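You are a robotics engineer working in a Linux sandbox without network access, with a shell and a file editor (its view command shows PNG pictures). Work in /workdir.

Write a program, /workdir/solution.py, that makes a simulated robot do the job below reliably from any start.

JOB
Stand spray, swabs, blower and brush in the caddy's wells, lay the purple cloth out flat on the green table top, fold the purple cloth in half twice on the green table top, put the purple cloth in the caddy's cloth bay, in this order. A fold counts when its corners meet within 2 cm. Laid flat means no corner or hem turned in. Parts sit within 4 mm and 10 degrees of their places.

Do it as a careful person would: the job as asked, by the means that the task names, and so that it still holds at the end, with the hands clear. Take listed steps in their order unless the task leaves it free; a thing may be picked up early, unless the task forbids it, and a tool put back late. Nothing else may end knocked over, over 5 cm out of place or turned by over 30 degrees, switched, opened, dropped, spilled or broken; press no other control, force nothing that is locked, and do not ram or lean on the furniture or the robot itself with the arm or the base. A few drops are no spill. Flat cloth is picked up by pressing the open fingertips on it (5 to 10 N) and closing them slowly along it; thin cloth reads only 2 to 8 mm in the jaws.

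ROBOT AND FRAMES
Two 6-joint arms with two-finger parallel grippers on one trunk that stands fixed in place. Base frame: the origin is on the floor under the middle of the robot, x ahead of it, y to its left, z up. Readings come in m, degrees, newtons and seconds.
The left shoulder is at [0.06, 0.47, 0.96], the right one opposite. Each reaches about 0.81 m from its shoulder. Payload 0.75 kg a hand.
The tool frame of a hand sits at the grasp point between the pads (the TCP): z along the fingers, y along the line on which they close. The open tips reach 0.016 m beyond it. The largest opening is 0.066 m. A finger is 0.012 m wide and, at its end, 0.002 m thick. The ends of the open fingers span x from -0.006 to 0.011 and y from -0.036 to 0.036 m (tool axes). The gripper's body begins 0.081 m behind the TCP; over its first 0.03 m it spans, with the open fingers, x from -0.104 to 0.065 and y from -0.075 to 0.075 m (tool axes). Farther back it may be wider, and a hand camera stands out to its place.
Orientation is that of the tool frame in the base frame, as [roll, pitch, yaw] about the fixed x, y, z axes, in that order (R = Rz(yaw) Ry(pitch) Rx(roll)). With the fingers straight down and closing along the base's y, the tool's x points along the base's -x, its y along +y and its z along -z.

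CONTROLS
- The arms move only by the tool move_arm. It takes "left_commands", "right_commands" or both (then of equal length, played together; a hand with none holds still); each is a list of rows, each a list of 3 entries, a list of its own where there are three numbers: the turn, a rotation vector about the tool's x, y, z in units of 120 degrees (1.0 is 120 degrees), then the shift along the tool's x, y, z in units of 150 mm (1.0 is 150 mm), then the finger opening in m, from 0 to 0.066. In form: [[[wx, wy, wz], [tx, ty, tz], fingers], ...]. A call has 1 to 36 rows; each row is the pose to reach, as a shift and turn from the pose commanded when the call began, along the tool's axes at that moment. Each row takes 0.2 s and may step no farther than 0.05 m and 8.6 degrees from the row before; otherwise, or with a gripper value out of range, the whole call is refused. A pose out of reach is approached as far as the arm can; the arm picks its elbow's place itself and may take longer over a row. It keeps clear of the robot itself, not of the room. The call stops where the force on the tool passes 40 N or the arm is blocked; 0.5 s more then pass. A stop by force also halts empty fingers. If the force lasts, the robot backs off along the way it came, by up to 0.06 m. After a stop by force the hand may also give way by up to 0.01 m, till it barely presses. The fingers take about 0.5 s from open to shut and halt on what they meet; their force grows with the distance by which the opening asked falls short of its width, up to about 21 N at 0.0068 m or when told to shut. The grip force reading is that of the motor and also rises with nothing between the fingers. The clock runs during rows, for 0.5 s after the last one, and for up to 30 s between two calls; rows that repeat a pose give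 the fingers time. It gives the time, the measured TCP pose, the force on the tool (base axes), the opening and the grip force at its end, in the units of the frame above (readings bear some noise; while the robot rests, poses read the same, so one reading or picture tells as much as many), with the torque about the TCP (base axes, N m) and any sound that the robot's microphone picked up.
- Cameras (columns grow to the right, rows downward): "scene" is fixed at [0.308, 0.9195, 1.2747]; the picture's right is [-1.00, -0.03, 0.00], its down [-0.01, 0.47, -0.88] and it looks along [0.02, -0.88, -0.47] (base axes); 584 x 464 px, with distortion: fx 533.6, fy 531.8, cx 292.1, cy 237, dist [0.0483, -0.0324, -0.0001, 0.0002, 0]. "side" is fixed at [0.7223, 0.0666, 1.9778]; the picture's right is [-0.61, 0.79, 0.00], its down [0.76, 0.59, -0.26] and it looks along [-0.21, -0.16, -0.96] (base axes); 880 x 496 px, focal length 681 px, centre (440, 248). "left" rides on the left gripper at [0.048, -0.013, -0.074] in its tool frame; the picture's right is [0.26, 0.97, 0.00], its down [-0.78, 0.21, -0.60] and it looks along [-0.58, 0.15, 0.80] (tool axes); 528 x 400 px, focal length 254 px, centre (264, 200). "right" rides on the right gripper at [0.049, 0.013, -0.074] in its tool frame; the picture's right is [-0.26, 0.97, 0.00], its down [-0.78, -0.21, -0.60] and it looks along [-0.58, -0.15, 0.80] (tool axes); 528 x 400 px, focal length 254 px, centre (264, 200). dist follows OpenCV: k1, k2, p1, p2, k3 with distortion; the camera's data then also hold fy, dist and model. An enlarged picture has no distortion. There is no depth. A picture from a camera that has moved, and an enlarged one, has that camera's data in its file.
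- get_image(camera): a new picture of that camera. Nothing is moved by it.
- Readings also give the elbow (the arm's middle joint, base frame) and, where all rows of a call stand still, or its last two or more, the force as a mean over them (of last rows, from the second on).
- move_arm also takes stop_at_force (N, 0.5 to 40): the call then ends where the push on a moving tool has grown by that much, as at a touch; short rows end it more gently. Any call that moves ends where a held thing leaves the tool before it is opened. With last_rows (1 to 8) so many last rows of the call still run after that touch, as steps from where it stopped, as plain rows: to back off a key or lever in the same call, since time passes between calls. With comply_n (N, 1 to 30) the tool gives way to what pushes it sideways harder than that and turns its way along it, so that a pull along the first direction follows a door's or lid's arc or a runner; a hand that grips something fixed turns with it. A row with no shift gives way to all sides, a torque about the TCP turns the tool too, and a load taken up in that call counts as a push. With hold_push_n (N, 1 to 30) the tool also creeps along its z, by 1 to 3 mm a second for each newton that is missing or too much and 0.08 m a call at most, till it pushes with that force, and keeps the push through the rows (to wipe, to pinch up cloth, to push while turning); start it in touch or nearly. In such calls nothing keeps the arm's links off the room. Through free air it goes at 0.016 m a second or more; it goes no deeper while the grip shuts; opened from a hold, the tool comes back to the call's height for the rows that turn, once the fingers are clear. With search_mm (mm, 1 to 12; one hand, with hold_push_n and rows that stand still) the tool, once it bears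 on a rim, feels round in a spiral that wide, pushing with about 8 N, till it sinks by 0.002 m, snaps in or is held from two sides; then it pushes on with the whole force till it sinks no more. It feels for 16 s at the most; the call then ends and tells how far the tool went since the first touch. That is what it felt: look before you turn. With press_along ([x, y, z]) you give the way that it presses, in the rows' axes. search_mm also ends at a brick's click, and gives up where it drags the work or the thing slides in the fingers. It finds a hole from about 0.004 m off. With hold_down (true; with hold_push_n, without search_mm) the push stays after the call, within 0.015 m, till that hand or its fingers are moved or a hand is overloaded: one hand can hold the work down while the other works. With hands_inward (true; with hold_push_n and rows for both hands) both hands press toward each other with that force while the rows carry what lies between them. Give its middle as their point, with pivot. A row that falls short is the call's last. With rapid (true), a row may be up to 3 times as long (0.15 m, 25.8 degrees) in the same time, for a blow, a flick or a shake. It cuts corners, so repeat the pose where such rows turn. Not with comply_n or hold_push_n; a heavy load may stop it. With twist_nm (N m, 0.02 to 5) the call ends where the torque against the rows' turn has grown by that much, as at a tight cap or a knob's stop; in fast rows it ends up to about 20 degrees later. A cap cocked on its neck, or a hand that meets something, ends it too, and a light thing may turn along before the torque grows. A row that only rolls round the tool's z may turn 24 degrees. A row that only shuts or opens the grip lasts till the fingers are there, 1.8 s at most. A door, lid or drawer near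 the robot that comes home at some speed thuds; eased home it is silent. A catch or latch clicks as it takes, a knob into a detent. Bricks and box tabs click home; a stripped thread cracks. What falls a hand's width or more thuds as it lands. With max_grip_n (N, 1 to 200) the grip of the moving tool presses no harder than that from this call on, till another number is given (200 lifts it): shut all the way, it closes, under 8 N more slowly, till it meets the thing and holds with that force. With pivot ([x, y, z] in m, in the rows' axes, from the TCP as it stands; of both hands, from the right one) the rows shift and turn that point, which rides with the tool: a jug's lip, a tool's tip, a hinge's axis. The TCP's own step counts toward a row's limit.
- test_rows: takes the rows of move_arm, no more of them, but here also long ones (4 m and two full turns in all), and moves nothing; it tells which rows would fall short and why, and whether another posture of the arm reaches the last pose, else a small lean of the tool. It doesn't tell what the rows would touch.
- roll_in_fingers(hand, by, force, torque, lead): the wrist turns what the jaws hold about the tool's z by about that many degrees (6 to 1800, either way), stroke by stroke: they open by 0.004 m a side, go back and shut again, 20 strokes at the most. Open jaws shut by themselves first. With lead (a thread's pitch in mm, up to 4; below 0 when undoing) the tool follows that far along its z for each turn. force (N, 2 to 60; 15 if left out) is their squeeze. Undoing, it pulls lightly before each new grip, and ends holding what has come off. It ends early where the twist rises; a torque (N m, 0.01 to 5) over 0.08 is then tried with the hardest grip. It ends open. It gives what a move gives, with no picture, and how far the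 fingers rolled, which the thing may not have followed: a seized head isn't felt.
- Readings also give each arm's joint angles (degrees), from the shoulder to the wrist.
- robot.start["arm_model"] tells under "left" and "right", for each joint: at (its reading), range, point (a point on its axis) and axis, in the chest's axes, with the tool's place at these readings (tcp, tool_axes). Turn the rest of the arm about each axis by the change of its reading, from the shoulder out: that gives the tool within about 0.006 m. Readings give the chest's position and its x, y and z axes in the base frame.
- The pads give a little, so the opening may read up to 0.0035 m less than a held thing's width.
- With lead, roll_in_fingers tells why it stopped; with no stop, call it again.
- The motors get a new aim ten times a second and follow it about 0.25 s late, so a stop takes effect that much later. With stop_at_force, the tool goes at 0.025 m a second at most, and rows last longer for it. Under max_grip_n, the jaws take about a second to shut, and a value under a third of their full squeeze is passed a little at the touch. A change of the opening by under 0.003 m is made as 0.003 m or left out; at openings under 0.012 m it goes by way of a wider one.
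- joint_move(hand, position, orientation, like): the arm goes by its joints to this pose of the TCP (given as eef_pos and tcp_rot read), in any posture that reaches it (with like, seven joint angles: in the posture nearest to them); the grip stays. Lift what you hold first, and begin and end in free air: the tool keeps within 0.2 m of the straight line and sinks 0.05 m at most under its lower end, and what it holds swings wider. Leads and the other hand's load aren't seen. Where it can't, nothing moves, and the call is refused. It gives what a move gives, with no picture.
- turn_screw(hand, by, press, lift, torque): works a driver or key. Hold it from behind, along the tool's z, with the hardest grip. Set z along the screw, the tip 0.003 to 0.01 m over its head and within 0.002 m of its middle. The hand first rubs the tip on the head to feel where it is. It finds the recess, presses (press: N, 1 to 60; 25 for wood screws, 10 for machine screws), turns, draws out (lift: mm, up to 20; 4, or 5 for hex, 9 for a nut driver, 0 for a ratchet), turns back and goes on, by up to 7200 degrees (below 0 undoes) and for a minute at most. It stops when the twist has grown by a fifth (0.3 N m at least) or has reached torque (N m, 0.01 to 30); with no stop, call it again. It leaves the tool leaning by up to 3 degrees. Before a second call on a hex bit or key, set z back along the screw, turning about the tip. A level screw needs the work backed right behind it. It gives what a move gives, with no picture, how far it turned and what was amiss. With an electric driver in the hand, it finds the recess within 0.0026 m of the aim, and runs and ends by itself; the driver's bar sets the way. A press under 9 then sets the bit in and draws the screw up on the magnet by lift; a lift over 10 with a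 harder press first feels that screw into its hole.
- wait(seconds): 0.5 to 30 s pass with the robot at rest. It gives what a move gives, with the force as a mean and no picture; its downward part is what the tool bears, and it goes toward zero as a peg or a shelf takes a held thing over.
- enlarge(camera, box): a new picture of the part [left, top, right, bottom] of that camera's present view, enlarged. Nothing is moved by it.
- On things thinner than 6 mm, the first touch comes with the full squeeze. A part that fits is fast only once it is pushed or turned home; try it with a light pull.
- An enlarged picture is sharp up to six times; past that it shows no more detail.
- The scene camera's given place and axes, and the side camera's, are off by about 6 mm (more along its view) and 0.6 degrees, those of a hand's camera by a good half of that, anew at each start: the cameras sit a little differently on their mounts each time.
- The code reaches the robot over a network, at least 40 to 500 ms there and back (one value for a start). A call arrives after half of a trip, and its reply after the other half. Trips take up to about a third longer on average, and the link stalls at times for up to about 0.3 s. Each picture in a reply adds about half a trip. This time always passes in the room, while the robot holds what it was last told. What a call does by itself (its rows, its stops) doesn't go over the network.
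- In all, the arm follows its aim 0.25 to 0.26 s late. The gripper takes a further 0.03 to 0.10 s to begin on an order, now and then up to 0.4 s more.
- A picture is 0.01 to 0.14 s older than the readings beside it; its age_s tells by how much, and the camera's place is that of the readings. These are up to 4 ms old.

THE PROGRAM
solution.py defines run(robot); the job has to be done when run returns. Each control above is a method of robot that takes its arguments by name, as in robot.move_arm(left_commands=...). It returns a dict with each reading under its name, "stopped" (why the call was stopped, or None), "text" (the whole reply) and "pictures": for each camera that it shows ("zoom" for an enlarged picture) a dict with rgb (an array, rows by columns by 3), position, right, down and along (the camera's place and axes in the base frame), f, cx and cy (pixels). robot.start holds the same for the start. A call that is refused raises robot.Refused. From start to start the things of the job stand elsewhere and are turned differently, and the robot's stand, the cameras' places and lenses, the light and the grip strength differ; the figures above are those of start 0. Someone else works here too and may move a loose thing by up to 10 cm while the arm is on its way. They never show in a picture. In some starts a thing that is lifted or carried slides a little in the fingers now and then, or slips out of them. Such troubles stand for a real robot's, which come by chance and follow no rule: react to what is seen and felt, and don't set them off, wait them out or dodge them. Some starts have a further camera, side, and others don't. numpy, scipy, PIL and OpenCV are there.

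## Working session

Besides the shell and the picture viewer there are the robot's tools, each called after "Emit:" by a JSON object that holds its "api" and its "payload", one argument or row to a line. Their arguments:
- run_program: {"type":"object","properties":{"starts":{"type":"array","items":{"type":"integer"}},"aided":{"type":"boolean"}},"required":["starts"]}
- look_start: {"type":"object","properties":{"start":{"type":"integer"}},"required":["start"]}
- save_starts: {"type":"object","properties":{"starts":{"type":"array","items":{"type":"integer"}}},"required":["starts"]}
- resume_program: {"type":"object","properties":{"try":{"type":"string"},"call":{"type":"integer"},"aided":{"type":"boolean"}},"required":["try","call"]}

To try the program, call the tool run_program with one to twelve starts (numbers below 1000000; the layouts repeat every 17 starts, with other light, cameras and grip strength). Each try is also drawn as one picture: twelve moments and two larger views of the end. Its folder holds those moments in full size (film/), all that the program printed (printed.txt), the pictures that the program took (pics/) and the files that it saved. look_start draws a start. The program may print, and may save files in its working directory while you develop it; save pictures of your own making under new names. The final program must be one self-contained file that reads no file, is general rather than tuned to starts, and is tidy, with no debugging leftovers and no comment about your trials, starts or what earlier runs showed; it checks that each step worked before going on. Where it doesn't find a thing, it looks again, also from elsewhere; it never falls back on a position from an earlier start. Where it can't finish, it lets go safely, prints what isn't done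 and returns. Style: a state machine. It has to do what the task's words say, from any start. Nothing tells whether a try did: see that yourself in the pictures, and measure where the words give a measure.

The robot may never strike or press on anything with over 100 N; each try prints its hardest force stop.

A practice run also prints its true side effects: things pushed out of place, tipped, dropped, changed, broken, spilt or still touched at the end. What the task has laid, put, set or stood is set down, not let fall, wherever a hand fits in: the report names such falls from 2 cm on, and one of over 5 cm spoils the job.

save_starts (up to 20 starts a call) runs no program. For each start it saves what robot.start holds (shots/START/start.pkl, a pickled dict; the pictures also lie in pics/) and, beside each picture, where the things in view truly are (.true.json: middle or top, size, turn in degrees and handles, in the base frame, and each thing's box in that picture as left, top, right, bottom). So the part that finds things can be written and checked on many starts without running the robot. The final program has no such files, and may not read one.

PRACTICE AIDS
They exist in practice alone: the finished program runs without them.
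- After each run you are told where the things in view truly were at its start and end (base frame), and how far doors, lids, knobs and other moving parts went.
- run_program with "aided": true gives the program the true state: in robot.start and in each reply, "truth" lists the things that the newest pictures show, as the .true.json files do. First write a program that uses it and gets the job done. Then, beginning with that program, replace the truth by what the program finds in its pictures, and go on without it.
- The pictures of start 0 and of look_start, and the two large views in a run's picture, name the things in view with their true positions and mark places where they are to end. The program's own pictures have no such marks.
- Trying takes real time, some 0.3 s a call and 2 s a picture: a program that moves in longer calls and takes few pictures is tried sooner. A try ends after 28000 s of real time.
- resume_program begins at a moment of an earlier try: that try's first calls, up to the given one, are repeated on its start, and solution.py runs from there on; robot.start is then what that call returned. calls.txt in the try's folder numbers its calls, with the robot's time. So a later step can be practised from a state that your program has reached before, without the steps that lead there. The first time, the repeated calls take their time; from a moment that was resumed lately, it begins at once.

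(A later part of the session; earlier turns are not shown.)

```bash
cd /workdir; cat src/z_job.py; cat exp/full.py; cat build.py; cat src/dev.py
```

```text
# ------------------------------------------------------------------ the job

class Job:
    """The state machine. Each state is a method that returns the next state, or None at the end."""

    TIME = 4600     # the seconds that the job may take
    SLACK = 0.004   # how much a shape of the cloth may be off beyond its aim, and still be within what is asked

    def __init__(self, robot):
        self.site = Site(Rig(robot))
        self.stocker = Stocker(self.site)
        self.hands = ClothHands(self.site)
        self.spreader = Spreader(self.hands)
        self.folder = Folder(self.spreader)
        self.name = self.near = None    # the thing that is being put away, and where it was last
        self.cloth = self.sheet = None  # the cloth as it was last seen
        self.grips = None               # the poses in which the hands are to take it
        self.slides = 0                 # how often it was slid to get to them
        self.folds = 0                  # how many folds were begun since it lay flat
        self.neat = True                # whether each shape since then was clearly within what is asked
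        self.stowed = False
        self.visits = collections.Counter()

    def count(self, what, limit):
        """Gives up when the same thing has been tried too often, or too long."""
        self.visits[what] += 1
        if self.visits[what] > limit or self.time > self.TIME:
            raise GiveUp(f"too many tries to {what}")

    @property
    def time(self):
        return self.site.rig.reply["time_s"]

    @property
    def slack(self):
        """How far off a shape is put up with. It grows as the time for another try runs out."""
        return np.interp(self.time, [900, self.TIME - 1000, self.TIME - 300], [0, self.SLACK, 0.025])

    def run(self, state):
        while state:
            DEV.state(self, state)  # DEV
            try:
                state = state()
            except GiveUp as reason:
                print("giving up:", reason)
                state = self.give_up
            except (Trouble, ArithmeticError, LookupError, ValueError) as trouble:
                print("trouble:", trouble)
                None if isinstance(trouble, Trouble) else DEV.show(_tb.format_exc())  # DEV
                state = self.recover

    def survey(self):
        self.site.survey()
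        self.stocker.take_stock()
        return self.next_thing

    def next_thing(self):
        self.name = next((name for name in SHAPES if name not in self.stocker.seated), None)
        if self.name is None:
            return self.finish if self.stowed else self.inspect
        self.near = None
        return self.pick if self.name in self.site.things else self.seek

    def seek(self):
        self.count(f"find the {self.name}", 8)
        self.stocker.seek(self.name, self.near)
        return self.pick

    def pick(self):
        self.count(f"pick up the {self.name}", 9)
        thing = self.site.things[self.name]
        self.near = thing.along(0.04)
        hand, grasp = self.stocker.plan_pick(thing)
        DEV.show("   grasp", hand, "yaw %.0f lean %.0f" % (lean_and_yaw(grasp.R)[1], np.degrees(norm(lean_and_yaw(grasp.R)[0]))))  # DEV
        return self.seat if self.stocker.pick(hand, self.name, grasp) else self.seek

    def seat(self):
        stocker = self.stocker
        for _ in range(2):
            goal = stocker.fit_to_seat(stocker.hand, stocker.held)
            if goal is None:
                break
            stocker.carry(goal)
            if stocker.seat():
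                stocker.let_go()
                return self.check_seat
        return self.set_aside

    def check_seat(self):
        stocker, well = self.stocker, self.site.caddy.well(self.name)
        if stocker.is_seated(self.name, self.site.look("left")) or stocker.is_seated(self.name, stocker.glance(well)):
            stocker.seated.append(self.name)
            return self.next_thing
        self.near = well
        return self.seek

    def set_aside(self):
        """Puts the held thing down where it can be taken with a better grasp."""
        stocker = self.stocker
        near = self.site.arms[stocker.hand].pose.p
        goal = (stocker.fit_to_stand(stocker.hand, stocker.held, near)
                or stocker.fit_to_lay(stocker.hand, stocker.held, near))
        if goal is None:
            raise GiveUp(f"there is no place to put the {self.name} down")
        self.near = goal.p
        stocker.set_down(goal)
        return self.seek

    def recover(self):
        """After a stop or a loss: goes on from what the hand now holds."""
        self.count("recover", 25)
        stocker = self.stocker
        if self.site.table is None:
            return self.survey
        if self.name is None:
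            self.spreader.put_down()
            return self.check_wells if self.stowed else self.inspect
        if stocker.hand and self.site.arms[stocker.hand].width > 0.003:
            stocker.feel_and_see()
            stocker.lift(0.06)
            return self.seat
        if stocker.hand:
            self.near = self.site.arms[stocker.hand].pose.p
            stocker.hand = stocker.held = None
        for hand, arm in self.site.arms.items():
            if arm.pose.tip[2] < Site.SAFE_Z - 0.02:
                self.site.rig.go(hand, arm.drawn_in(stocker.backed_off(self.site.rig.aimed(hand), 0.12)), step=0.025)
        thing = self.site.things.get(self.name)
        if thing and norm((thing.foot - self.site.caddy.well(self.name))[:2]) < 0.01:
            return self.check_seat
        return self.seek

    def inspect(self):
        """Looks at the cloth, and goes on from the shape that it has."""
        self.count("get the cloth into shape", 80)
        self.cloth = self.hands.scan(flat=self.folds > 0)
        self.sheet = Sheet(self.cloth)
        DEV.sheet(self.site, self.sheet)  # DEV
        if self.site.caddy.beyond_bay(self.cloth.middle[None])[0] < 0:
            return self.check_bay
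        while self.folds and not self.sheet.folded(self.folds, self.slack):
            self.folds -= 1
        if self.folds:
            self.neat &= self.sheet.folded(self.folds, self.SLACK)
            return self.reach
        if self.spreader.rough_corners(self.sheet):
            return self.smooth
        self.neat = self.sheet.flat(self.SLACK)
        return self.reach if self.sheet.flat(self.slack) else self.spread

    def spread(self):
        self.folds = self.slides = 0
        self.spreader.open_out(self.cloth)
        return self.inspect

    def smooth(self):
        self.spreader.smooth(self.cloth, self.sheet)
        return self.inspect

    def reach(self):
        """Finds the grips for the cloth's next step; if the hands don't get there, slides it nearer."""
        grips = self.folder.edge_grips if self.folds else self.folder.middle_grips
        self.grips = grips(self.sheet)
        if self.grips:
            self.slides = 0
            return (self.fold_once, self.fold_again, self.stow)[self.folds]
        self.slides += 1
        by = self.folder.slide_for(self.sheet, grips)
        if by is None or self.slides > 4:
            return self.spread
        self.folder.slide(self.sheet, by)
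        if self.sheet.outline[:, 0].min() + by[0] > self.spreader.edge:
            return self.inspect
        self.cloth = self.hands.scan(flat=True)     # a part of it now hangs over the table's edge
        self.sheet = self.sheet.moved_onto(self.cloth, by, self.spreader.edge)
        DEV.show("   misfit %.4f" % self.sheet.misfit)  # DEV
        return self.reach if self.sheet.misfit < 0.005 else self.inspect

    def fold_once(self):
        self.folds = 1
        self.folder.fold_once(self.grips)
        self.spreader.doubled = True
        return self.inspect

    def fold_again(self):
        self.folds, self.spreader.doubled = 2, False
        self.folder.fold_again(self.grips, self.sheet)
        return self.inspect

    def stow(self):
        self.stocker.check_caddy()
        self.folder.stow(self.grips)
        return self.check_bay

    def check_bay(self):
        self.count("put the cloth in the bay", 6)
        self.cloth = self.hands.scan(flat=True, hand="left", z=CLOTH_Z + Caddy.FLOOR_Z)
        self.stocker.follow_caddy(self.cloth.views[0])
        self.sheet = Sheet(self.cloth)
        beyond = self.site.caddy.beyond_bay(self.cloth.outline)
        DEV.sheet(self.site, self.sheet); DEV.show("   beyond bay %.4f" % beyond.max(), self.site.caddy.place)  # DEV
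        if beyond.min() > 0:
            return self.inspect
        self.stowed = self.folds == 2 and beyond.max() < 0.004 and self.sheet.folded(2, self.slack + 0.01)
        return self.check_wells if self.stowed else self.fetch

    def fetch(self):
        self.folds = 0
        self.folder.fetch(self.cloth)
        return self.inspect

    def check_wells(self):
        """Makes sure that the work with the cloth has left the four things in their wells."""
        stocker, doubtful = self.stocker, list(self.stocker.seated)
        for aside in (80, 0, 40, -40):
            wells = [self.site.caddy.well(name) for name in doubtful]
            view = wells and stocker.glance(np.mean(wells, 0), (aside, 0))
            doubtful = [name for name in doubtful if view and not stocker.is_seated(name, view)]
        for name in doubtful:
            stocker.look_for_stray(name)
        return self.next_thing

    def finish(self):
        for hand in HANDS:
            self.site.park(hand)
        if self.stowed and not self.neat:
            print("not sure: the cloth's corners may not meet within 2 cm")
        return None

    def give_up(self):
        """Lets go safely and tells what is not done."""
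        for step in self.set_aside if self.stocker.hand else self.spreader.put_down, self.finish:
                step()
        undone = [f"the {name} is not in its well" for name in SHAPES if name not in self.stocker.seated]
        undone += ["the cloth is not folded twice"] * (self.folds < 2) + ["the cloth is not in its bay"] * (not self.stowed)
        print("not done:", "; ".join(undone) or "the last check")
        return None


def run(robot):
    job = Job(robot)
    job.run(job.survey)
MINUTES=70
def print(*a,**k):
    with open('log.txt','a') as f: _bi.print(*a,file=f)
class DevJob(Job):
    slack=property(lambda s:(.004,.008,.02)[s.folds])
    def next_thing(self):
        s=super().next_thing()
        if s==self.finish and AGAIN:
            print('FINISHED'); DEV.trail.append('FINISHED'); self.stowed=False; return self.fetch
        return s
AGAIN=True
def dev_job(robot):
    robot=Spy(robot); DEV.attach(robot); DEV.t0=_time.time(); DEV.deadline=DEV.t0+60*MINUTES; DEV.trail=[]
    DEV.fixed={c:dict({k:v for k,v in p.items() if k!='rgb'},shape=p['rgb'].shape[:2]) for c,p in robot.start['pictures'].items()}
    return robot,DevJob(robot)
def dev_state_hook(job,state):
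    site=job.site
    if site.table is not None:
        DEV.centre=np.array([(site.table.low[0]+site.table.high[0])/2-.03,site.caddy.pose.p[1]-.36,.74])
        if state.__name__=='inspect' and 'inspect' not in DEV.trail: DEV.keep('state',dev_state(site))
    DEV.trail.append(state.__name__)
    print(state.__name__,job.name or '','call',DEV.calls,'t',DEV.time,'real %.1f'%((_time.time()-DEV.t0)/60))
DEV.state=dev_state_hook
def run(robot):
    robot,job=dev_job(robot); end='done'
    try: job.run(job.survey)
    except GiveUp as e: end='GIVEUP %s'%e
    except TimeUp: end='TIMEUP'
    except Exception: end='CRASH'; print(_tb.format_exc())
    cloth=[s for s in DEV.trail if s in('spread','smooth','fold_once','fold_again','stow','recover','fetch','give_up','FINISHED')]
    _bi.print(end,len(job.stocker.seated),' '.join(cloth),'calls',DEV.calls,'real %.0f'%((_time.time()-DEV.t0)/60)); print('END',end)
"""build.py [--final] [--state (embeds states/*.pkl)] [exp.py]: joins src/ into solution.py"""
import sys,glob,re,base64,zlib,pickle
a=sys.argv[1:]; final='--final' in a; state=None
if '--state' in a: state=base64.b64encode(zlib.compress(pickle.dumps([pickle.load(open(f,'rb')) for f in glob.glob('/workdir/states/*.pkl')]))).decode()
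exp=[x for x in a if x.endswith('.py')]
parts=[open(f).read().rstrip()+'\n' for f in sorted(glob.glob('/workdir/src/[a-z]_*.py'))]
s='\n\n'.join(parts)
if final: s=''.join(l for l in s.splitlines(True) if not l.rstrip().endswith('# DEV'))
else:
    s+='\n\nSTATE=%r\n'%state+open('/workdir/src/dev.py').read()
    for e in exp: s+='\n\n'+open(e).read()
open('/workdir/solution.py','w').write(s); compile(s,'solution.py','exec'); print('built',len(s.splitlines()),'lines')
import time as _time, builtins as _bi, traceback as _tb
class TimeUp(BaseException): pass
import pickle as _pickle, base64 as _b64, zlib as _zlib
np.set_printoptions(precision=4, suppress=True, linewidth=220)
class _Dev:
    def __init__(s): s.calls=0; s.time=0; s.truth={}; s.n=0; s.log=[]; s.t=0
    def attach(s, robot):
        s.robot=robot; s.fixed=None
        for t in robot.start.get('truth',[]): s.truth[t['name']]=t
    def show(s,*a): print(*a, flush=True)
    def snap(s, tag, cam='side', centre=None, half=0.33):
        p=s.fixed.get(cam)
        if p is None: return
        v=View(dict(p,rgb=np.zeros((1,1,3),'u1'))); H,W=p['shape']
        c=np.array(centre if centre is not None else s.centre)
        q=v.project(np.array([c+[a*half*.75,b*half*.75,z] for a in(-1,1) for b in(-1,1) for z in ((0,) if cam=='side' else (0,.3))]))
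        lo=np.clip(q.min(0),0,[W,H]); hi=np.clip(q.max(0),0,[W,H])
        r=s.robot.enlarge(camera=cam,box=[int(lo[0]),int(lo[1]),int(hi[0]),int(hi[1])])
        for t in r.get('truth',[]): s.truth[t['name']]=t
        z=View(r['pictures']['zoom']); im=z.rgb
        if cam=='side':
            g=np.linspace(half,-half,440); im=z.sample(im,np.stack(np.broadcast_arrays(c[0]+g[:,None],c[1]+g[None],.745),-1))
        else: im=cv2.resize(im,(556,440))
        s.save(tag,im)
        t=s.truth.get('purple cloth')
        if t and 'truth' in r: print('  snap',s.n-1,tag,np.array(t['own_corners']).tolist(),t['lies_open'],t['top_z'],{k:v for k,v in t.items() if k not in('name','centre','corners','top_z','own_corners','lies_open','box')})
    def save(s,tag,im):
        cv2.imwrite('d%03d_%s.png'%(s.n,tag),np.clip(im,0,255).astype('u1')[...,::-1] if im.ndim==3 else np.clip(im,0,255).astype('u1')); s.n+=1
    def view(s,tag,v,**extra):
        d=dict(png=cv2.imencode('.png',v.rgb)[1],p=v.pose.p,R=v.pose.R,f=v.f,centre=v.centre,hidden=np.packbits(v.hidden),truth=dict(s.truth),**extra)
        if hasattr(v,'hand'): d.update(hp=v.hand.p,hR=v.hand.R,q=v.q,width=v.width,arm=v.arm.name,rp=v.read.p,rR=v.read.R,balance=getattr(v,'balance',None))
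        s.t+=1; s.keep('v%03d_%s'%(s.t,tag),d)
    def keep(s,name,obj):
        open(name+'.pkl','wb').write(_pickle.dumps(obj))
DEV=_Dev()
def dev_state(site):
    st=site.rig.robot.start if not hasattr(site,'start0') else site.start0
    st0={k:v for k,v in st.items() if k not in('pictures','text')}; st0['pictures']={c:dict({k:v for k,v in p.items() if k!='rgb'},shape=p['rgb'].shape[:2] if 'shape' not in p else p['shape'],rgb=np.zeros((1,1,3),'u1')) for c,p in st['pictures'].items()}
    return dict(start=st0,errors={h:a.errors for h,a in site.arms.items()},caddy=site.caddy.place,table=(site.table.low,site.table.high),fingers={h:np.packbits(m) for h,m in site.fingers.items()},balance=site.balance)
def dev_site(robot):
    """A surveyed Site: from the embedded state when resuming, else by surveying."""
    DEV.attach(robot)
    if STATE is None or robot.start.get('time_s',1)==0:
        DEV.fixed={c:dict({k:v for k,v in p.items() if k!='rgb'},shape=p['rgb'].shape[:2]) for c,p in robot.start['pictures'].items()}
        site=Site(Rig(robot)); site.survey(); DEV.keep('state',dev_state(site))
    else:
        here=np.array(robot.get_image(camera='scene')['pictures']['scene']['position']); now=robot.start
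        S=min(_pickle.loads(_zlib.decompress(_b64.b64decode(STATE))),key=lambda S:norm(S['start']['pictures']['scene']['position']-here))
        for h in HANDS: S['start']['pictures'][h]['rgb']=np.zeros((400,528,3),'u1')
        class _R: start=S['start']
        rig=Rig(_R); rig.robot=robot
        if 'left_eef_pos' not in now: now=robot.wait(seconds=.5)
        rig.note(now); site=Site(rig); site.start0=S['start']; DEV.fixed=S['start']['pictures']
        for h,a in rig.arms.items():
            a.errors=S['errors'][h]; a.aim=a.read; a.opening=OPEN if a.width>.06 else (0.0 if now[h+'_finger_force']>3 or a.width<.008 else a.width)
            site.fingers[h]=np.unpackbits(S['fingers'][h])[:400*528].reshape(400,528)>0
        site.balance=S.get('balance',site.balance); site.caddy=Caddy(*S['caddy']); site.table=Table.__new__(Table); site.table.low,site.table.high=S['table']; DEV.keep('state',S)
    DEV.centre=np.array([(site.table.low[0]+site.table.high[0])/2-.03,site.caddy.pose.p[1]-.44,.74])
    return site
def load_view(path):
    d=_pickle.load(open(path,'rb')); v=View.__new__(View); v.rgb=cv2.imdecode(d['png'],1); v.pose=Pose(d['p'],d['R']); v.f=d['f']; v.centre=d['centre']
    H,W=v.rgb.shape[:2]; v.hidden=np.unpackbits(d['hidden'])[:H*W].reshape(H,W)>0; v.d=d
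    v.balance=d.get('balance'); v.balance=np.ones(3,'f') if v.balance is None else v.balance; v.paints=None
    if 'hp' in d: v.hand=Pose(d['hp'],d['hR']); v.q=d['q']; v.width=d['width']; v.read=Pose(d['rp'],d['rR'])
    return v
def dev_foot(tag,fp,site=None,marks=(),size=440):
    im=np.clip(np.where(fp.seen[0][...,None],fp.pictures[0],np.where(fp.seen[-1][...,None],fp.pictures[-1],fp.pictures[len(fp.pictures)//2]))*1.25,0,255).astype('u1').copy()
    px=lambda p:tuple(np.round((np.asarray(p)[:2]-fp.origin)/fp.cell).astype(int))
    if fp.found:
        for p,b in list(zip(fp.outline,fp.blur))[::2]: cv2.circle(im,px(p),1,(255,255,255) if b<.003 else (255,128,0) if b<.006 else (255,0,0),-1)
    if site is not None and 'purple cloth' in DEV.truth:
        for p in DEV.mine(site,DEV.truth['purple cloth']['own_corners']): cv2.circle(im,px(p),5,(255,255,0),1)
    for a,b in marks: cv2.arrowedLine(im,px(a),px(b),(0,255,255),2,tipLength=.1)
    im=np.ascontiguousarray(im.transpose(1,0,2)[::-1,::-1]); n=im.shape[0]
    for c in (fp.corners if fp.found else []):
        q=n-1-np.array(px(c.tip))[::-1]; cv2.putText(im,'%d'%(c.quality*100),tuple(int(t) for t in q-[6,4]),0,.5,(255,40,40),2 if c.quality>.2 else 1)
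    DEV.save(tag,cv2.resize(im,(size,size),interpolation=cv2.INTER_AREA))
def _mine(site,p):
    if 'yellow cleaning caddy' in DEV.truth: c=DEV.truth['yellow cleaning caddy']['centre']
    else: c=np.round((site.caddy.place[:2]-[0,.04])/.05)*.05+[0,.04]
    return site.caddy.pose.point(np.array(p)-[c[0],c[1],.74])
DEV.mine=_mine; DEV.foot=dev_foot
TN={'spray':'blue spray bottle','swabs':'white swab pot','blower':'red dust blower','brush':'dusting brush'}
class Spy:
    def __init__(s,r): s.r=r; s.start=r.start; s.Refused=r.Refused; s.n=0
    def __getattr__(s,n):
        f=getattr(s.r,n)
        def g(**k):
            if _time.time()>getattr(DEV,'deadline',1e18): raise TimeUp()
            o=f(**k); s.n+=1; DEV.calls=s.n
            if isinstance(o,dict):
                for t in o.get('truth',[]) or []: DEV.truth[t['name']]=t
                DEV.time=o.get('time_s',getattr(DEV,'time',0))
                snd=[l for l in o.get('text','').splitlines() if 'sound' in l or 'heard' in l]
                if o.get('stopped') or snd: print('   !!',n,str(o.get('stopped'))[:110],snd)
            return o
        return g
def _things(site,names):
    o=[]
    for n in names:
        t=DEV.truth.get(TN[n]); th=site.things[n]
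        o.append('%s %.2f %s'%(n,th.fit,((th.along(th.shape.height/2)-DEV.mine(site,t['centre']))*1e3).round().astype(int) if t else th.foot.round(3)))
    print('   notice',' | '.join(o))
def _offset(n):
    t=DEV.truth.get(TN[n]); c=DEV.truth.get('yellow cleaning caddy')
    if not t or not c: return ''
    w=Caddy(*c['centre'][:2],np.radians(c['yaw']+90)).well(n)
    return 'true %s %s'%(((np.array(t['centre'])-[0,0,SHAPES[n].height/2]-w)*1e3).round().astype(int),t['tilt'])
DEV.things=_things; DEV.offset=_offset

def _scanned(site,fp,views,tag='scan'):
    for v in views: DEV.view(tag,v,scan=DEV.n,caddy=site.caddy.place,table=(site.table.low,site.table.high))
    t=DEV.truth.get('purple cloth'); DEV.foot(tag,fp,site)
    if not fp.found: print('   scan: nothing'); return
    print('   %s d%03d area %.2f'%(tag,DEV.n-1,fp.area/CLOTH_SIDE**2),'' if not len(fp.unseen) else 'PART%d'%len(fp.unseen),*([] if not t else ['open',t['lies_open'],(DEV.mine(site,t['own_corners'])*1e3-[0,0,740]).round().astype(int).tolist()]))
def _which(site,c):
    t=DEV.truth.get('purple cloth')
    if not t: return 'q%.2f'%c.quality
    d=np.linalg.norm(DEV.mine(site,t['own_corners'])[:,:2]-c.tip,axis=1); return '#%d+%d q%.2f'%(d.argmin(),d.min()*1e3,c.quality)
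DEV.scanned=_scanned; DEV.which=_which

def _sheet(site,s):
    t=DEV.truth.get('purple cloth'); r=lambda a:(np.array(a)*1e3).round().astype(int).tolist()
    if s.fill>.85 and s.sides.min()>.12: print('     sheet',r(s.sides),'fill %.2f'%s.fill,'lacks',r(s.lacks),'raised',r(s.raised),'at',r(s.corners[s.corners.sum(1).argmin()]),*([] if not t else ['pairs',sorted(r([norm(np.subtract(a,b)) for a,b in itertools.combinations(t['own_corners'],2)]))]))
def _way(F,way):
    if not getattr(DEV,'ways',0): return
    for pair in way: print('     ',*['%s y%4.0f l%3.0f %s %s%s'%((p.tip*1e3-[0,0,740]).round().astype(int),lean_and_yaw(p.R)[1],np.degrees(norm(lean_and_yaw(p.R)[0])),np.degrees(np.arctan2(p.R[:2,2],-p.R[2,2])).round().astype(int),'' if F.hands.clear(p,0.) else 'HIT',''if F.site.allows(h,p,opening=0.,margin=1.4) else 'FAR') for h,p in zip(HANDS,pair)],'' if F.hands.apart(*pair) else 'CLASH')
DEV.sheet=_sheet; DEV.way=_way

def _moved(H,tag):
    """True shifts of the corners across the ridge since the hands pressed, and their distances from the ridge line."""
    if 'purple cloth' not in DEV.truth: return
    DEV.robot.get_image(camera='scene'); C=DEV.mine(H.site,DEV.truth['purple cloth']['own_corners'])[:,:2]
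    a,b=(arm.pose.tip[:2] for arm in H.arms.values()); n=direction(heading(b-a)+90); d=(C-a)@n; o=np.lexsort((d,((C-a)@(b-a)/norm(b-a)**2>.5)))
    if tag is None: DEV.order=o
    print('      ',tag or 'pressed',(d[DEV.order]*1e3).round().astype(int),'w',[x.width for x in H.arms.values()])
DEV.moved=_moved

def _close(F,tag):
    p=DEV.fixed.get('scene')
    if p is None: return
    v=View(dict(p,rgb=np.zeros((1,1,3),'u1'))); H,W=p['shape']
    c=np.mean([a.pose.tip[:2] for a in F.arms.values()],0)
    q=v.project(np.array([[c[0]+a,c[1]+b,z] for a in(-.1,.17) for b in(-.08,.08) for z in(.74,.94)]))
    lo=np.clip(q.min(0),0,[W,H]); hi=np.clip(q.max(0),0,[W,H])
    r=DEV.robot.enlarge(camera='scene',box=[int(lo[0]),int(lo[1]),int(hi[0]),int(hi[1])]); DEV.save(tag,cv2.resize(r['pictures']['zoom']['rgb'],(556,440)))
    t=[t for t in r.get('truth',[]) if t['name']=='purple cloth']
    if t: print('  close',DEV.n-1,tag,((DEV.mine(F.site,t[0]['own_corners'])-F.arms['right'].pose.tip)*1e3).round().astype(int).tolist())
def _mid(F,way):
    if not hasattr(DEV,'deadline') or abs(way[-1][0].tip[1]-way[-1][1].tip[1])<.08: return
    DEV.close(F,'far'); n=2 if len(way)>7 else 1
    for k in range(2):
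        F.hands.together(way[3:3+n],step=.02); del way[3:3+n]; DEV.close(F,'mid'); n=1
DEV.close=_close; DEV.mid=_mid
```

```bash
cd /workdir; cat src/f_cloth.py
```

```text
# ------------------------------------------------------------------ handling the cloth

class ClothHands:
    """What the hands can do with cloth: look at it, pinch, drag, smooth and carry it."""

    GAP = 0.04      # the opening with which cloth is pinched
    PUSH = 8        # how hard the fingertips press on it
    LEANS = (0, 10, -10, 20, -20, 30, -30, 37, -35, 43)
    WAYS = np.array([unit(at(direction(a), z)) for a in range(0, 360, 15) for z in (-0.7, 0.0, 0.7)])

    def __init__(self, site):
        self.site, self.rig, self.arms = site, site.rig, site.arms
        self.seen = None        # the cloth's footprint at the last scan
        self.middle = None      # where it should be now

    # ---- looking

    def overhead(self, hand, target, aside, height):
        """A pose from which the hand's camera looks down on the target between the open fingers."""
        arm = self.arms[hand]
        line = arm.mount.R @ unit([0, 0.2, 1])
        for h, ahead in itertools.product(np.arange(height, 0.2, -0.04), (0, 0.04, 0.08)):
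            eye = at(target + aside * h + (ahead, 0), TABLE_Z + h)
            for yaw in (150, 120, 90, -90, -120, -150, 0):
                R = hand_axes(arm.bearing(eye) + yaw)
                R = swing(R @ line, at(target, TABLE_Z) - eye) @ R
                pose = Pose(eye - R @ arm.mount.p, R)
                if self.site.allows(hand, pose):
                    return pose
        return None

    def locate(self, hand):
        """A rough footprint from one picture: from over the cloth's last place, else from anywhere."""
        table = self.site.table
        centre = (table.low + table.high) / 2
        places = [centre + (0, dy) for dy in (-0.14, -0.32, 0.05, 0.25)]
        for place in places if self.middle is None else [self.middle] + places:
            for _ in range(3):
                pose = self.overhead(hand, place, np.array([-0.35, 0.0]), 0.5)
                if pose is None:
                    break
                self.site.travel(hand, pose, opening=OPEN)
                rough = Footprint([self.site.look(hand)], place, 0.42, cell=0.003)
                if not rough.found:
                    break
                if norm(rough.middle - place) < 0.07:
                    return rough
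                place = rough.middle
        raise Trouble("the cloth is not to be seen")

    def look_down(self, hand, target, aside, rim):
        """An enlarged picture of a rim of points from over a target, as a list that is empty if there is none."""
        pose = self.overhead(hand, target, aside, np.clip(2.2 * np.linalg.norm(rim - target, axis=1).max(), 0.36, 0.5))
        if pose is None:
            return []
        self.site.travel(hand, pose)
        return [self.site.look(hand, np.c_[rim, np.full(len(rim), CLOTH_Z)])]

    def scan(self, flat=False, hand="right", z=CLOTH_Z):
        """The cloth's footprint, from three sides; and from more if a part of it stayed hidden."""
        self.site.use(hand)
        cloth = self.locate(hand)
        rim = cloth.rim(0.025)
        views = [self.site.look(hand, np.c_[rim, np.full(len(rim), CLOTH_Z)])]
        for side in (300, 60):
            views += self.look_down(hand, cloth.middle, 0.27 * direction(side) - (0.06, 0), rim)
        for more in (0.03, 0.05, None):
            area = cloth.middle, np.linalg.norm(rim - cloth.middle, axis=1).max() + 0.02
            cloth = Footprint(views, *area, z=z)
            if not cloth.found:
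                raise Trouble("the cloth is not to be seen")
            if len(cloth.unseen) < 6 or more is None:
                break
            rim = cloth.rim(more)
            views += self.look_down(hand, (cloth.middle + 2 * cloth.unseen[len(cloth.unseen) // 2]) / 3, np.array([-0.2, 0]), rim)
        if flat or cloth.area > 0.6 * CLOTH_SIDE ** 2:
            cloth = Footprint(cloth.registered_views(), *area, z=z)
        DEV.scanned(self.site, cloth, views)  # DEV
        self.seen, self.middle = cloth, cloth.middle
        return cloth

    def make_sure(self, hand):
        """Checks that as much of the cloth's outline as the hand's camera shows is still where it was."""
        view = self.site.look(hand)
        rims = [np.c_[rim, np.full(len(rim), self.seen.z)] for rim in map(self.seen.rim, (-0.012, 0.014))]
        shown = np.min([view.sample(~view.hidden, rim[None]) for rim in rims], 0) > 0.99
        inner, outer = (view.sample(purpleness(view), rim[None]) > 0.5 for rim in rims)
        bare = view.sample(is_green(view.rgb), rims[0][None]) > 0.5
        wrong = (shown & (bare & ~inner | outer)).sum()
        DEV.show("      sure", hand, wrong, shown.sum())  # DEV
        if wrong > 4 + 0.3 * shown.sum():
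            raise Trouble("the cloth has been moved")

    # ---- poses

    def clear(self, pose, opening):
        """Whether the hand keeps off the caddy and the things, and its body off the table."""
        skin = hand_skin(opening)
        points, body = pose.point(skin), skin[:, 2] < -0.05
        solids = [self.site.caddy, *self.site.things.values()]
        return (points[body, 2].min() > TABLE_Z + 0.012 and all(solid.gap(points[body]) > 0.008 for solid in solids)
                and all(solid.gap(points) > 0.003 for solid in solids))

    def apart(self, *poses):
        """Whether the two hands, in these poses, keep off each other and off each other's forearm."""
        skins = [pose.point(hand_skin(self.GAP)) for pose in poses]
        if ((skins[1] @ self.WAYS.T).min(0) - (skins[0] @ self.WAYS.T).max(0)).max() < 0.012:
            return False
        for arm, pose, skin in zip(self.arms.values(), poses, skins[::-1]):
            q = arm.solve(pose)
            joints = arm.chain(arm.q if q is None else q)[1]
            if np.linalg.norm(np.linspace(joints[2], joints[4], 12)[:, None] - skin, axis=2).min() < 0.06:
                return False
        return True

    def can_press(self, hand, places, axes, gap=GAP):
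        """Whether both fingertips can be pressed on the table at all of these places."""
        poses = [tip_pose(at(place, TABLE_Z + 0.005), axes) for place in places]
        return all(self.site.table.inset(pose.tip + np.outer((-gap, gap), axes[:, 1]) / 2).min() > 0.008
                   and self.clear(pose, gap)
                   and self.site.allows(hand, pose.shifted(-0.013 * UP), pose.shifted(0.04 * UP), opening=gap, margin=1.5)
                   for pose in poses)

    def levels(self, hand, places, yaw, gap=GAP):
        """The axes of this yaw with which the hand can press on the places, the steepest first."""
        return (R for R in (hand_axes(yaw, lean) for lean in self.LEANS) if self.can_press(hand, places, R, gap))

    def level_like(self, hand, places, axes, gap=GAP):
        """The axes nearest to the given ones with which the hand can press on the places, or None."""
        yaw = lean_and_yaw(axes)[1]
        options = [hand_axes(yaw + by, lean) for by in (-24, -12, 0, 12, 24) for lean in self.LEANS]
        options.sort(key=lambda R: norm(R[:, 2] - axes[:, 2]) ** 2 + 3 * norm(R[:, 1] - axes[:, 1]) ** 2)
        return next((R for R in options if self.can_press(hand, places, R, gap)), None)

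    def aloft(self, hand, tip, axes):
        """The pose with the shut fingers at a point, leaning from these axes and raised no more than is needed."""
        arm = self.arms[hand]
        way = at(direction(arm.bearing(tip) - 90), 0)
        leaning = [turn(np.radians(lean) * way) @ axes for lean in sorted(range(-32, 81, 4), key=abs)]
        leaning = [R for R in leaning if R[2, 2] < -0.15]
        poses = (tip_pose(tip + by * UP, R) for by in np.arange(0, 0.06, 0.006) for R in leaning)
        pose = next((pose for pose in poses if arm.spans(pose) and self.clear(pose, 0.0)
                     and self.site.allows(hand, pose, opening=0.0, margin=1.5)), None)
        return pose or arm.drawn_in(tip_pose(tip + max(TABLE_Z + 0.12 - tip[2], 0) * UP, leaning[-1]))

    def both_aloft(self, tips, axes):
        way = at(direction(heading(tips[1] - tips[0]) - 90), 0)
        for tilt in np.radians(np.arange(0, 41, 5)):
            poses = [self.aloft(hand, tip, turn(side * tilt * way) @ R)
                     for hand, tip, R, side in zip(HANDS, tips, axes, (1, -1))]
            if self.apart(*poses):
                break
        return poses

    def pinches(self, hand, corner, yaws):
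        """Ways to pinch a corner, given yaws with their costs, the best first: (cost, pose on the table)."""
        for cost, yaw in sorted(yaws):
            x, y = direction(yaw), direction(yaw + 90)
            place = corner.tip + sum(hem * (0.005 + (self.GAP / 2 + 0.002) * abs(y @ hem) + 0.007 * abs(x @ hem))
                                     for hem in corner.hems)
            for R in itertools.islice(self.levels(hand, [place], yaw), 4):
                yield cost + (1 - R[2, 2] ** 2) * 2, tip_pose(at(place, TABLE_Z), R)

    # ---- one hand

    def giving(self, hand):
        """The way in which the arm gives when the table pushes its fingers up. Pressed against it, they do not slide."""
        reach = self.arms[hand].pose.tip - self.arms[hand].shoulder
        return unit(UP + at(unit(reach[:2]), 0) * min(1.25 * -reach[2] / norm(reach[:2]), 0.6))

    def bear(self, hand, rows, push):
        along = -self.giving(hand) @ self.arms[hand].aim.R
        return self.rig.send({hand: rows}, hold_push_n=push, press_along=along.tolist())

    def pressing(self, hand, rows, push):
        """Plays rows of (level shift and turn, opening) while the fingertips press on the table."""
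        start = self.arms[hand].aim
        for _ in range(4):
            start = Pose(at(start.p, self.arms[hand].aim.p[2]), start.R)
            stopped = self.bear(hand, [(tip_pose(start.tip + at(move, 0), spin(sum(move[2:])) @ start.R), opening)
                                       for move, opening in rows], push)
            if not stopped:
                return
            # Cloth that shifts under the fingertips can end the call as a lost load would.
            row = re.search(r"row (\d+).*left the tool", stopped)
            if row is None:
                break
            rows = rows[min(int(row[1]), len(rows)) - 1:]
        raise Trouble(f"the {hand} hand was stopped on the cloth ({stopped})")

    def approach(self, hand, pose, opening):
        """Brings the hand over a pose on the table."""
        if norm(self.rig.aimed(hand).tip - pose.tip - 0.05 * UP) > 0.003 or self.arms[hand].opening != opening:
            self.site.travel(hand, pose.shifted(0.05 * UP), opening=opening, height=TABLE_Z + 0.1)

    def touch(self, hand, pose, opening, push, within=0.004):
        """Comes down on a pose on the table, anew if it would miss it along the jaws, and presses."""
        arm = self.arms[hand]
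        self.approach(hand, pose, opening)
        low = pose.shifted((0.003 + 0.008 * norm(pose.R[:2, 2])) * UP + 0.004 * self.giving(hand))
        arm.aim = arm.read
        self.site.move(hand, low, step=0.02)
        for _ in range(3):
            miss = low.tip - arm.pose.tip
            if abs(miss @ pose.R[:, 1]) < within and norm(miss) < max(within, 0.005):
                break
            aimed = self.rig.aimed(hand)
            again = tip_pose(aimed.tip + miss, low.R @ arm.pose.R.T @ aimed.R)
            self.site.move(hand, arm.drawn_in(again.shifted(0.035 * UP)), again, step=0.02)
        self.pressing(hand, [((0, 0), opening)] * 6, push)

    def even_out(self, hands, least):
        """Rocks tilted, pressing hands toward level until their higher fingertips bear too, or the slope is the least."""
        arms = {hand: self.arms[hand] for hand in hands}
        sides = {hand: np.sign(arm.pose.R[2, 1]) for hand, arm in arms.items()}
        axes = {hand: sides[hand] * unit(np.cross(UP, arm.pose.R[:, 1])) for hand, arm in arms.items()}
        torques = {hand: [] for hand in hands}
        for by in [0.012] + [0.005] * 20:
            self.rig.send({hand: [(tip_pose(arm.aim.tip, turn(by * axes[hand]) @ arm.aim.R), arm.opening)]
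                           for hand, arm in arms.items()})
            for hand, arm in list(arms.items()):
                torques[hand].append(-arm.torque @ axes[hand])
                slope, bears = sides[hand] * arm.pose.R[2, 1], torques[hand][-1] > np.median(torques[hand]) + 3.3 * arm.opening
                if slope < least + 0.028 * bears:
                    DEV.show("      level", hand, "%.4f" % arm.pose.R[2, 1], np.round(torques[hand], 2))  # DEV
                    del arms[hand]
            if not arms:
                break

    def rise(self, by, *hands):
        ways = {}
        for hand in hands:
            arm = self.arms[hand]
            relieved = self.rig.aimed(hand).shifted((0.02 if arm.pressed else 0.0) * self.giving(hand))
            ways[hand] = [arm.drawn_in(relieved), arm.drawn_in(relieved.shifted(by * UP))]
        self.rig.follow(ways, 0.025)
        for arm in map(self.arms.get, hands):
            arm.aim = arm.read

    def hover(self, *hands):
        """Raises pressing hands until their fingertips are just clear of the cloth."""
        starts = {hand: self.arms[hand].pose.tip for hand in hands}
        for by in [0.012] + [0.004] * 8:
            low = [hand for hand in hands if self.arms[hand].pose.tip[2] < starts[hand][2] + 0.0015]
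            if not low:
                break
            self.rig.follow({hand: [self.rig.aimed(hand).shifted(by * self.giving(hand))] for hand in low})

    def holds(self, hand):
        return self.arms[hand].opening == 0 and self.arms[hand].width > 0.0012

    def pinch(self, hand, pose, inward):
        """Pinches up the cloth at a pose on the table; if that fails, a little farther in."""
        for deeper in (0.0, 0.004, 0.012):
            self.touch(hand, pose.shifted(at(deeper * inward, 0)), self.GAP, self.PUSH)
            self.pressing(hand, [((0, 0), opening) for opening in np.linspace(self.GAP, 0, 4)[1:]], self.PUSH)
            self.rise(0.02, hand)
            DEV.show("   pinch", hand, pose.tip[:2].round(3), "yaw %.0f lean %.0f" % (lean_and_yaw(pose.R)[1], np.degrees(norm(lean_and_yaw(pose.R)[0]))), self.arms[hand].width)  # DEV
            if self.holds(hand):
                return
        raise Trouble(f"the {hand} hand got no hold of the cloth")

    def unpinch(self, hand, outward):
        """Lets go while pressing, which spreads the pleat again. Only the outer jaw moves."""
        jaw = self.arms[hand].pose.R[:2, 1]
        away = jaw * np.sign(jaw @ outward) / 2 + 0.1 * outward
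        self.pressing(hand, [((0, 0), 0.0)] * 6, 6)
        self.pressing(hand, [(away * w, w) for w in np.r_[np.linspace(0.014, self.GAP + 0.006, 4), self.GAP + 0.006]], 6)

    def release(self, *hands):
        """Opens shut fingers just a little, so that they push no cloth aside, and raises them."""
        shut = [hand for hand in hands if self.arms[hand].opening < 0.02]
        if shut:
            self.rig.set_fingers(dict.fromkeys(shut, 0.02), rows=2)
        self.rise(0.08, *hands)

    def pressable(self, places, yaws, gap, turning=0):
        """A hand that can press on these places, turning on the way to the last, and its axes; or None."""
        for hand in HANDS[::-1]:
            for yaw in sorted(yaws, key=lambda yaw: abs(wrap(yaw + turning / 2 - self.arms[hand].bearing(places[0])))):
                for R in self.levels(hand, places[:1], yaw, gap):
                    if self.can_press(hand, places[-1:], spin(turning) @ R, gap):
                        return hand, R
        return None

    def slide(self, hand, by, turning=0):
        """Slides and turns the cloth on which the hand presses, and lifts the hand."""
        arm = self.arms[hand]
        goal = arm.pose.tip[:2] + by
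        for angle in turning, 0:
            rest = goal - arm.pose.tip[:2]
            count = min(int(max(norm(rest) / 0.012, abs(angle) / 4)) + 1, 36)
            if norm(rest) > 0.004 or angle:
                self.pressing(hand, [(np.r_[rest, angle] * (i + 1) / count, arm.opening) for i in range(count)], 3)
        self.rise(0.04, hand)

    def drag(self, start, by, turning=0):
        """Presses on a spot of the cloth and slides it over the table, as far as one hand gets."""
        for share in (1, 0.7, 0.4):
            found = self.pressable([start, start + share * by], range(0, 360, 30), self.GAP, share * turning)
            if found:
                self.site.use(found[0])
                self.touch(found[0], tip_pose(at(start, TABLE_Z), found[1]), self.GAP, 3, within=0.01)
                self.slide(found[0], share * by, share * turning)
                self.middle = self.middle + share * by
                return
        raise Trouble("no hand gets to that part of the cloth")

    def smooth(self, place, outward):
        """One fingertip pins the cloth at a place while the other sweeps outward just over it. Returns whether it could."""
        for way in heading(outward) + np.array([0, 20, -20, 40, -40]):
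            out = direction(way)
            found = self.pressable([place + OPEN / 2 * out], (way + 90, way - 90), OPEN)
            if found and self.can_press(found[0], [place], found[1], 0.0):
                hand, R = found[0], turn(np.radians(3) * np.cross(at(out, 0), UP)) @ found[1]
                self.site.use(hand)
                self.touch(hand, tip_pose(at(place, TABLE_Z), R), 0.0, 4)
                self.pressing(hand, [(out * w / 2, w) for w in np.r_[np.linspace(0, OPEN, 9)[1:], OPEN]], 4)
                self.rise(0.04, hand)
                return True
        return False

    # ---- both hands

    def together(self, pairs, step=0.03, **options):
        """Takes both hands, with the cloth, through pairs of poses."""
        stopped = self.rig.follow({hand: [pair[i] for pair in pairs] for i, hand in enumerate(HANDS)}, step, **options)
        if stopped or not all(map(self.holds, HANDS)):
            raise Trouble(f"the cloth was not carried to the end ({stopped or 'it slipped out'})")

    def make_way(self):
        """Takes the right hand to where it waits for the left one to take hold."""
        tip = at((self.site.table.low[0] + 0.13, self.site.caddy.pose.p[1] - 0.55), TABLE_Z + 0.25)
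        self.site.travel("right", self.aloft("right", tip, hand_axes(0)))

    def part(self):
        """Takes the hands a little way from each other, and up."""
        away = at(unit((self.arms["left"].pose.tip - self.arms["right"].pose.tip)[:2]), 0)
        self.rig.follow({hand: [self.arms[hand].drawn_in(self.rig.aimed(hand).shifted(by * away + 0.02 * UP))]
                         for hand, by in zip(HANDS, (0.02, -0.07))}, 0.02)

    def gather(self, hands, width, still, push):
        """Narrows pressing hands to a width. Where `still` gives a way, their jaws on that side stay in place."""
        arms = {hand: self.arms[hand] for hand in hands}
        for _ in range(4):
            count = round((max(arm.opening for arm in arms.values()) - width) / 0.005)
            rows = {hand: [(arm.aim.shifted(at(still, 0) * (arm.opening - w) / 2), w)
                           for w in np.linspace(arm.opening, width, max(count, 0) + 1)[1:]] for hand, arm in arms.items()}
            if count < 1 or not self.rig.send(rows):
                return
            DEV.show("        cut short at", [a.width for a in self.arms.values()], [a.force for a in self.arms.values()])  # DEV
            for hand, arm in arms.items():
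                self.pressing(hand, [((0, 0), max(arm.width, width))] * 6, push)

    def shut(self, hands):
        """Shuts hands slowly. Returns those in which the cloth has wedged crosswise instead of folding."""
        for width, rows in ((0.007, 3), (0.003, 1), (0.0, 1)):
            self.rig.set_fingers(dict.fromkeys(hands, width), rows)
        DEV.moved(self, "shut"); DEV.snap("ridge")  # DEV
        return [hand for hand in hands if self.arms[hand].width > 0.0055]

    def raise_ridge(self, poses, gap, still):
        """Presses hands on their poses, gathers the cloth, and shuts them just clear of the table."""
        push, width, slope = (6, 0.017, 0.025) if norm(still) else (self.PUSH, 0.015, -0.015)
        for hand, pose in poses.items():
            self.touch(hand, pose, gap, push, within=0.0015)
        self.even_out(poses, slope)
        DEV.show("   ridge", *[(((self.arms[h].pose.tip - p.tip) * 1e3).round(1), "yaw %.0f lean %.0f slope %.3f" % (lean_and_yaw(p.R)[1], np.degrees(norm(lean_and_yaw(p.R)[0])), self.arms[h].pose.R[2, 1]), self.arms[h].force) for h, p in poses.items()]); DEV.moved(self, None)  # DEV
        self.gather(poses, width, still, push)
        DEV.moved(self, "gathered")  # DEV
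        self.hover(*poses)
        return self.shut(poses)

    def pinch_ridge(self, poses, gap, still=(0, 0)):
        """Both hands pinch at once, which raises a straight ridge between them."""
        self.make_way()
        self.approach("left", poses[0], gap)
        self.make_sure("left")
        poses = dict(zip(HANDS, poses))
        wedged = self.raise_ridge(poses, gap, still)
        if len(wedged) == 1:    # lifted by the other hand, the ridge sharpens
            DEV.show("   !! wedged 1", wedged)  # DEV
            other = HANDS[wedged[0] == "left"]
            self.rig.set_fingers({wedged[0]: 0.017}, rows=2)
            self.rig.go(other, self.rig.aimed(other).shifted(0.012 * UP), step=0.006)
            wedged = self.shut(wedged)
        if wedged:              # another bite makes it fold elsewhere: a shorter one at an edge, else a wider one
            DEV.show("   !! wedged 2", wedged)  # DEV
            self.release(*wedged)
            other = {hand: poses[hand].shifted(at(-0.006 * still if norm(still) else 0.007 * poses[hand].R[:, 1], 0)) for hand in wedged}
            wedged = self.raise_ridge(other, gap if norm(still) else gap + 0.014, still)
        self.rise(0.02, *HANDS)
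        if wedged or not all(map(self.holds, HANDS)):
            raise Trouble("a hand got no proper hold of the cloth")

    def span(self):
        return norm(self.arms["left"].pose.tip - self.arms["right"].pose.tip)

    def stretch(self):
        """Draws the right hand away from the left until the cloth between them is taut. Returns their distance."""
        arm = self.arms["right"]
        for _ in range(7):
            was, away = self.span(), unit(arm.pose.tip - self.arms["left"].pose.tip)
            self.rig.send({"right": [(arm.aim, 0.0)] * 14}, hold_push_n=2, press_along=(away @ arm.aim.R).tolist())
            if self.span() < was + 0.02:
                break
        DEV.show("   stretch %.3f %.3f" % (was, self.span()))  # DEV
        for arm in self.arms.values():
            arm.aim = arm.read
        return self.span()
```

```bash
cd /workdir; grep -n "^class \|    def " runs/077_start18/solution.py | sed -n '/ClothHands/,$p' | head -90; ls runs | tail -40
```

```text
1758:class ClothHands:
1766:    def __init__(self, site):
1773:    def overhead(self, hand, target, aside, height):
1787:    def locate(self, hand):
1806:    def look_down(self, hand, target, aside, rim):
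1814:    def scan(self, flat=False, hand="right", z=CLOTH_Z):
1837:    def make_sure(self, hand):
1851:    def clear(self, pose, opening):
1859:    def apart(self, *poses):
1871:    def can_press(self, hand, places, axes, gap=GAP):
1879:    def levels(self, hand, places, yaw, gap=GAP):
1883:    def level(self, hand, places, *yaws, gap=GAP):
1887:    def level_like(self, hand, places, axes, gap=GAP):
1894:    def aloft(self, hand, tip, axes):
1905:    def both_aloft(self, tips, axes):
1914:    def pinches(self, hand, corner, yaw, leeway=90):
1930:    def giving(self, hand):
1935:    def bear(self, hand, rows, push):
1939:    def pressing(self, hand, rows, push):
1954:    def approach(self, hand, pose, opening):
1959:    def touch(self, hand, pose, opening, push, within=0.004):
1976:    def even_out(self, hand, slope, push):
1986:    def rise(self, by, *hands):
1996:    def hover(self, *hands):
2006:    def holds(self, hand):
2009:    def pinch(self, hand, pose, inward, gap=GAP, push=8):
2020:    def unpinch(self, hand):
2027:    def release(self, *hands):
2034:    def pressable(self, places, yaws, gap):
2043:    def slide(self, hand, by):
2054:    def drag(self, start, by):
2066:    def smooth(self, place, outward):
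2082:    def together(self, pairs, step=0.03, **options):
2088:    def make_way(self):
2093:    def part(self):
2099:    def gather(self, width):
2109:    def pinch_ridge(self, poses, gap, within=0.002):
2128:    def span(self):
2131:    def stretch(self):
2147:class Spreader:
2150:    def __init__(self, hands):
2157:    def edge(self):
2161:    def brink(self):
2166:    def wall(self):
2171:    def lane(self):
2175:    def choose_pairs(self, cloth):
2190:    def plan_pinches(self, left, right):
2203:    def turn_for(self, hand, pose, by):
2210:    def shift_for(self, cloth, corners):
2218:        def strain(by):
2222:        def works(by):
2231:    def shift(self, cloth, by):
2238:    def hang(self, corners, plan):
2254:    def lay(self, axes, span, overturned):
2263:        def places(x):
2285:    def draw_on(self, places, rest):
2302:    def open_out(self, cloth):
2328:    def rough_corners(self, sheet):
2338:    def smooth(self, cloth, sheet):
2354:    def put_down(self):
2376:class Folder:
2385:    def __init__(self, spreader):
2390:    def grips(self, places, gap, turning=0, tilt=0):
2404:    def best_pair(self, choices):
2411:    def across(sheet, side, insets):
2416:    def first_grips(self, sheet, shift=0):
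2424:    def around(self, hand, point, inward, layers):
2435:    def edge_grips(self, sheet, shift=0):
2443:    def across_edge(self, sheet, side):
2447:    def slide_for(self, sheet, grips):
2458:    def within_reach(self, sheet, grips):
2478:    def carry(self, marks, most=45):
2495:    def fold_once(self, sheet):
2506:    def far_corner(self, guess, along):
2515:    def fold_again(self, sheet):
2526:        def over(corner, ahead, height):
2550:    def stow(self, sheet):
2560:    def fetch(self, cloth):
2577:class Job:
2580:    def __init__(self, robot):
2592:    def count(self, what, limit):
2598:    def run(self, state):
2611:    def survey(self):
2616:    def next_thing(self):
2623:    def seek(self):
2628:    def pick(self):
2636:    def seat(self):
2648:    def check_seat(self):
2656:    def set_aside(self):
2668:    def recover(self):
089_start11
090_start11
091_start11
092_start11
093_start17
093_start18
093_start19
093_start20
093_start21
093_start22
093_start23
093_start25
093_start27
093_start29
093_start30
093_start31
094_start34
094_start35
094_start37
094_start38
094_start41
094_start42
094_start43
094_start45
094_start46
094_start48
094_start49
094_start50
095_start51
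095_start52
095_start53
095_start54
095_start55
095_start57
095_start58
095_start59
095_start61
095_start62
095_start63
095_start65
```

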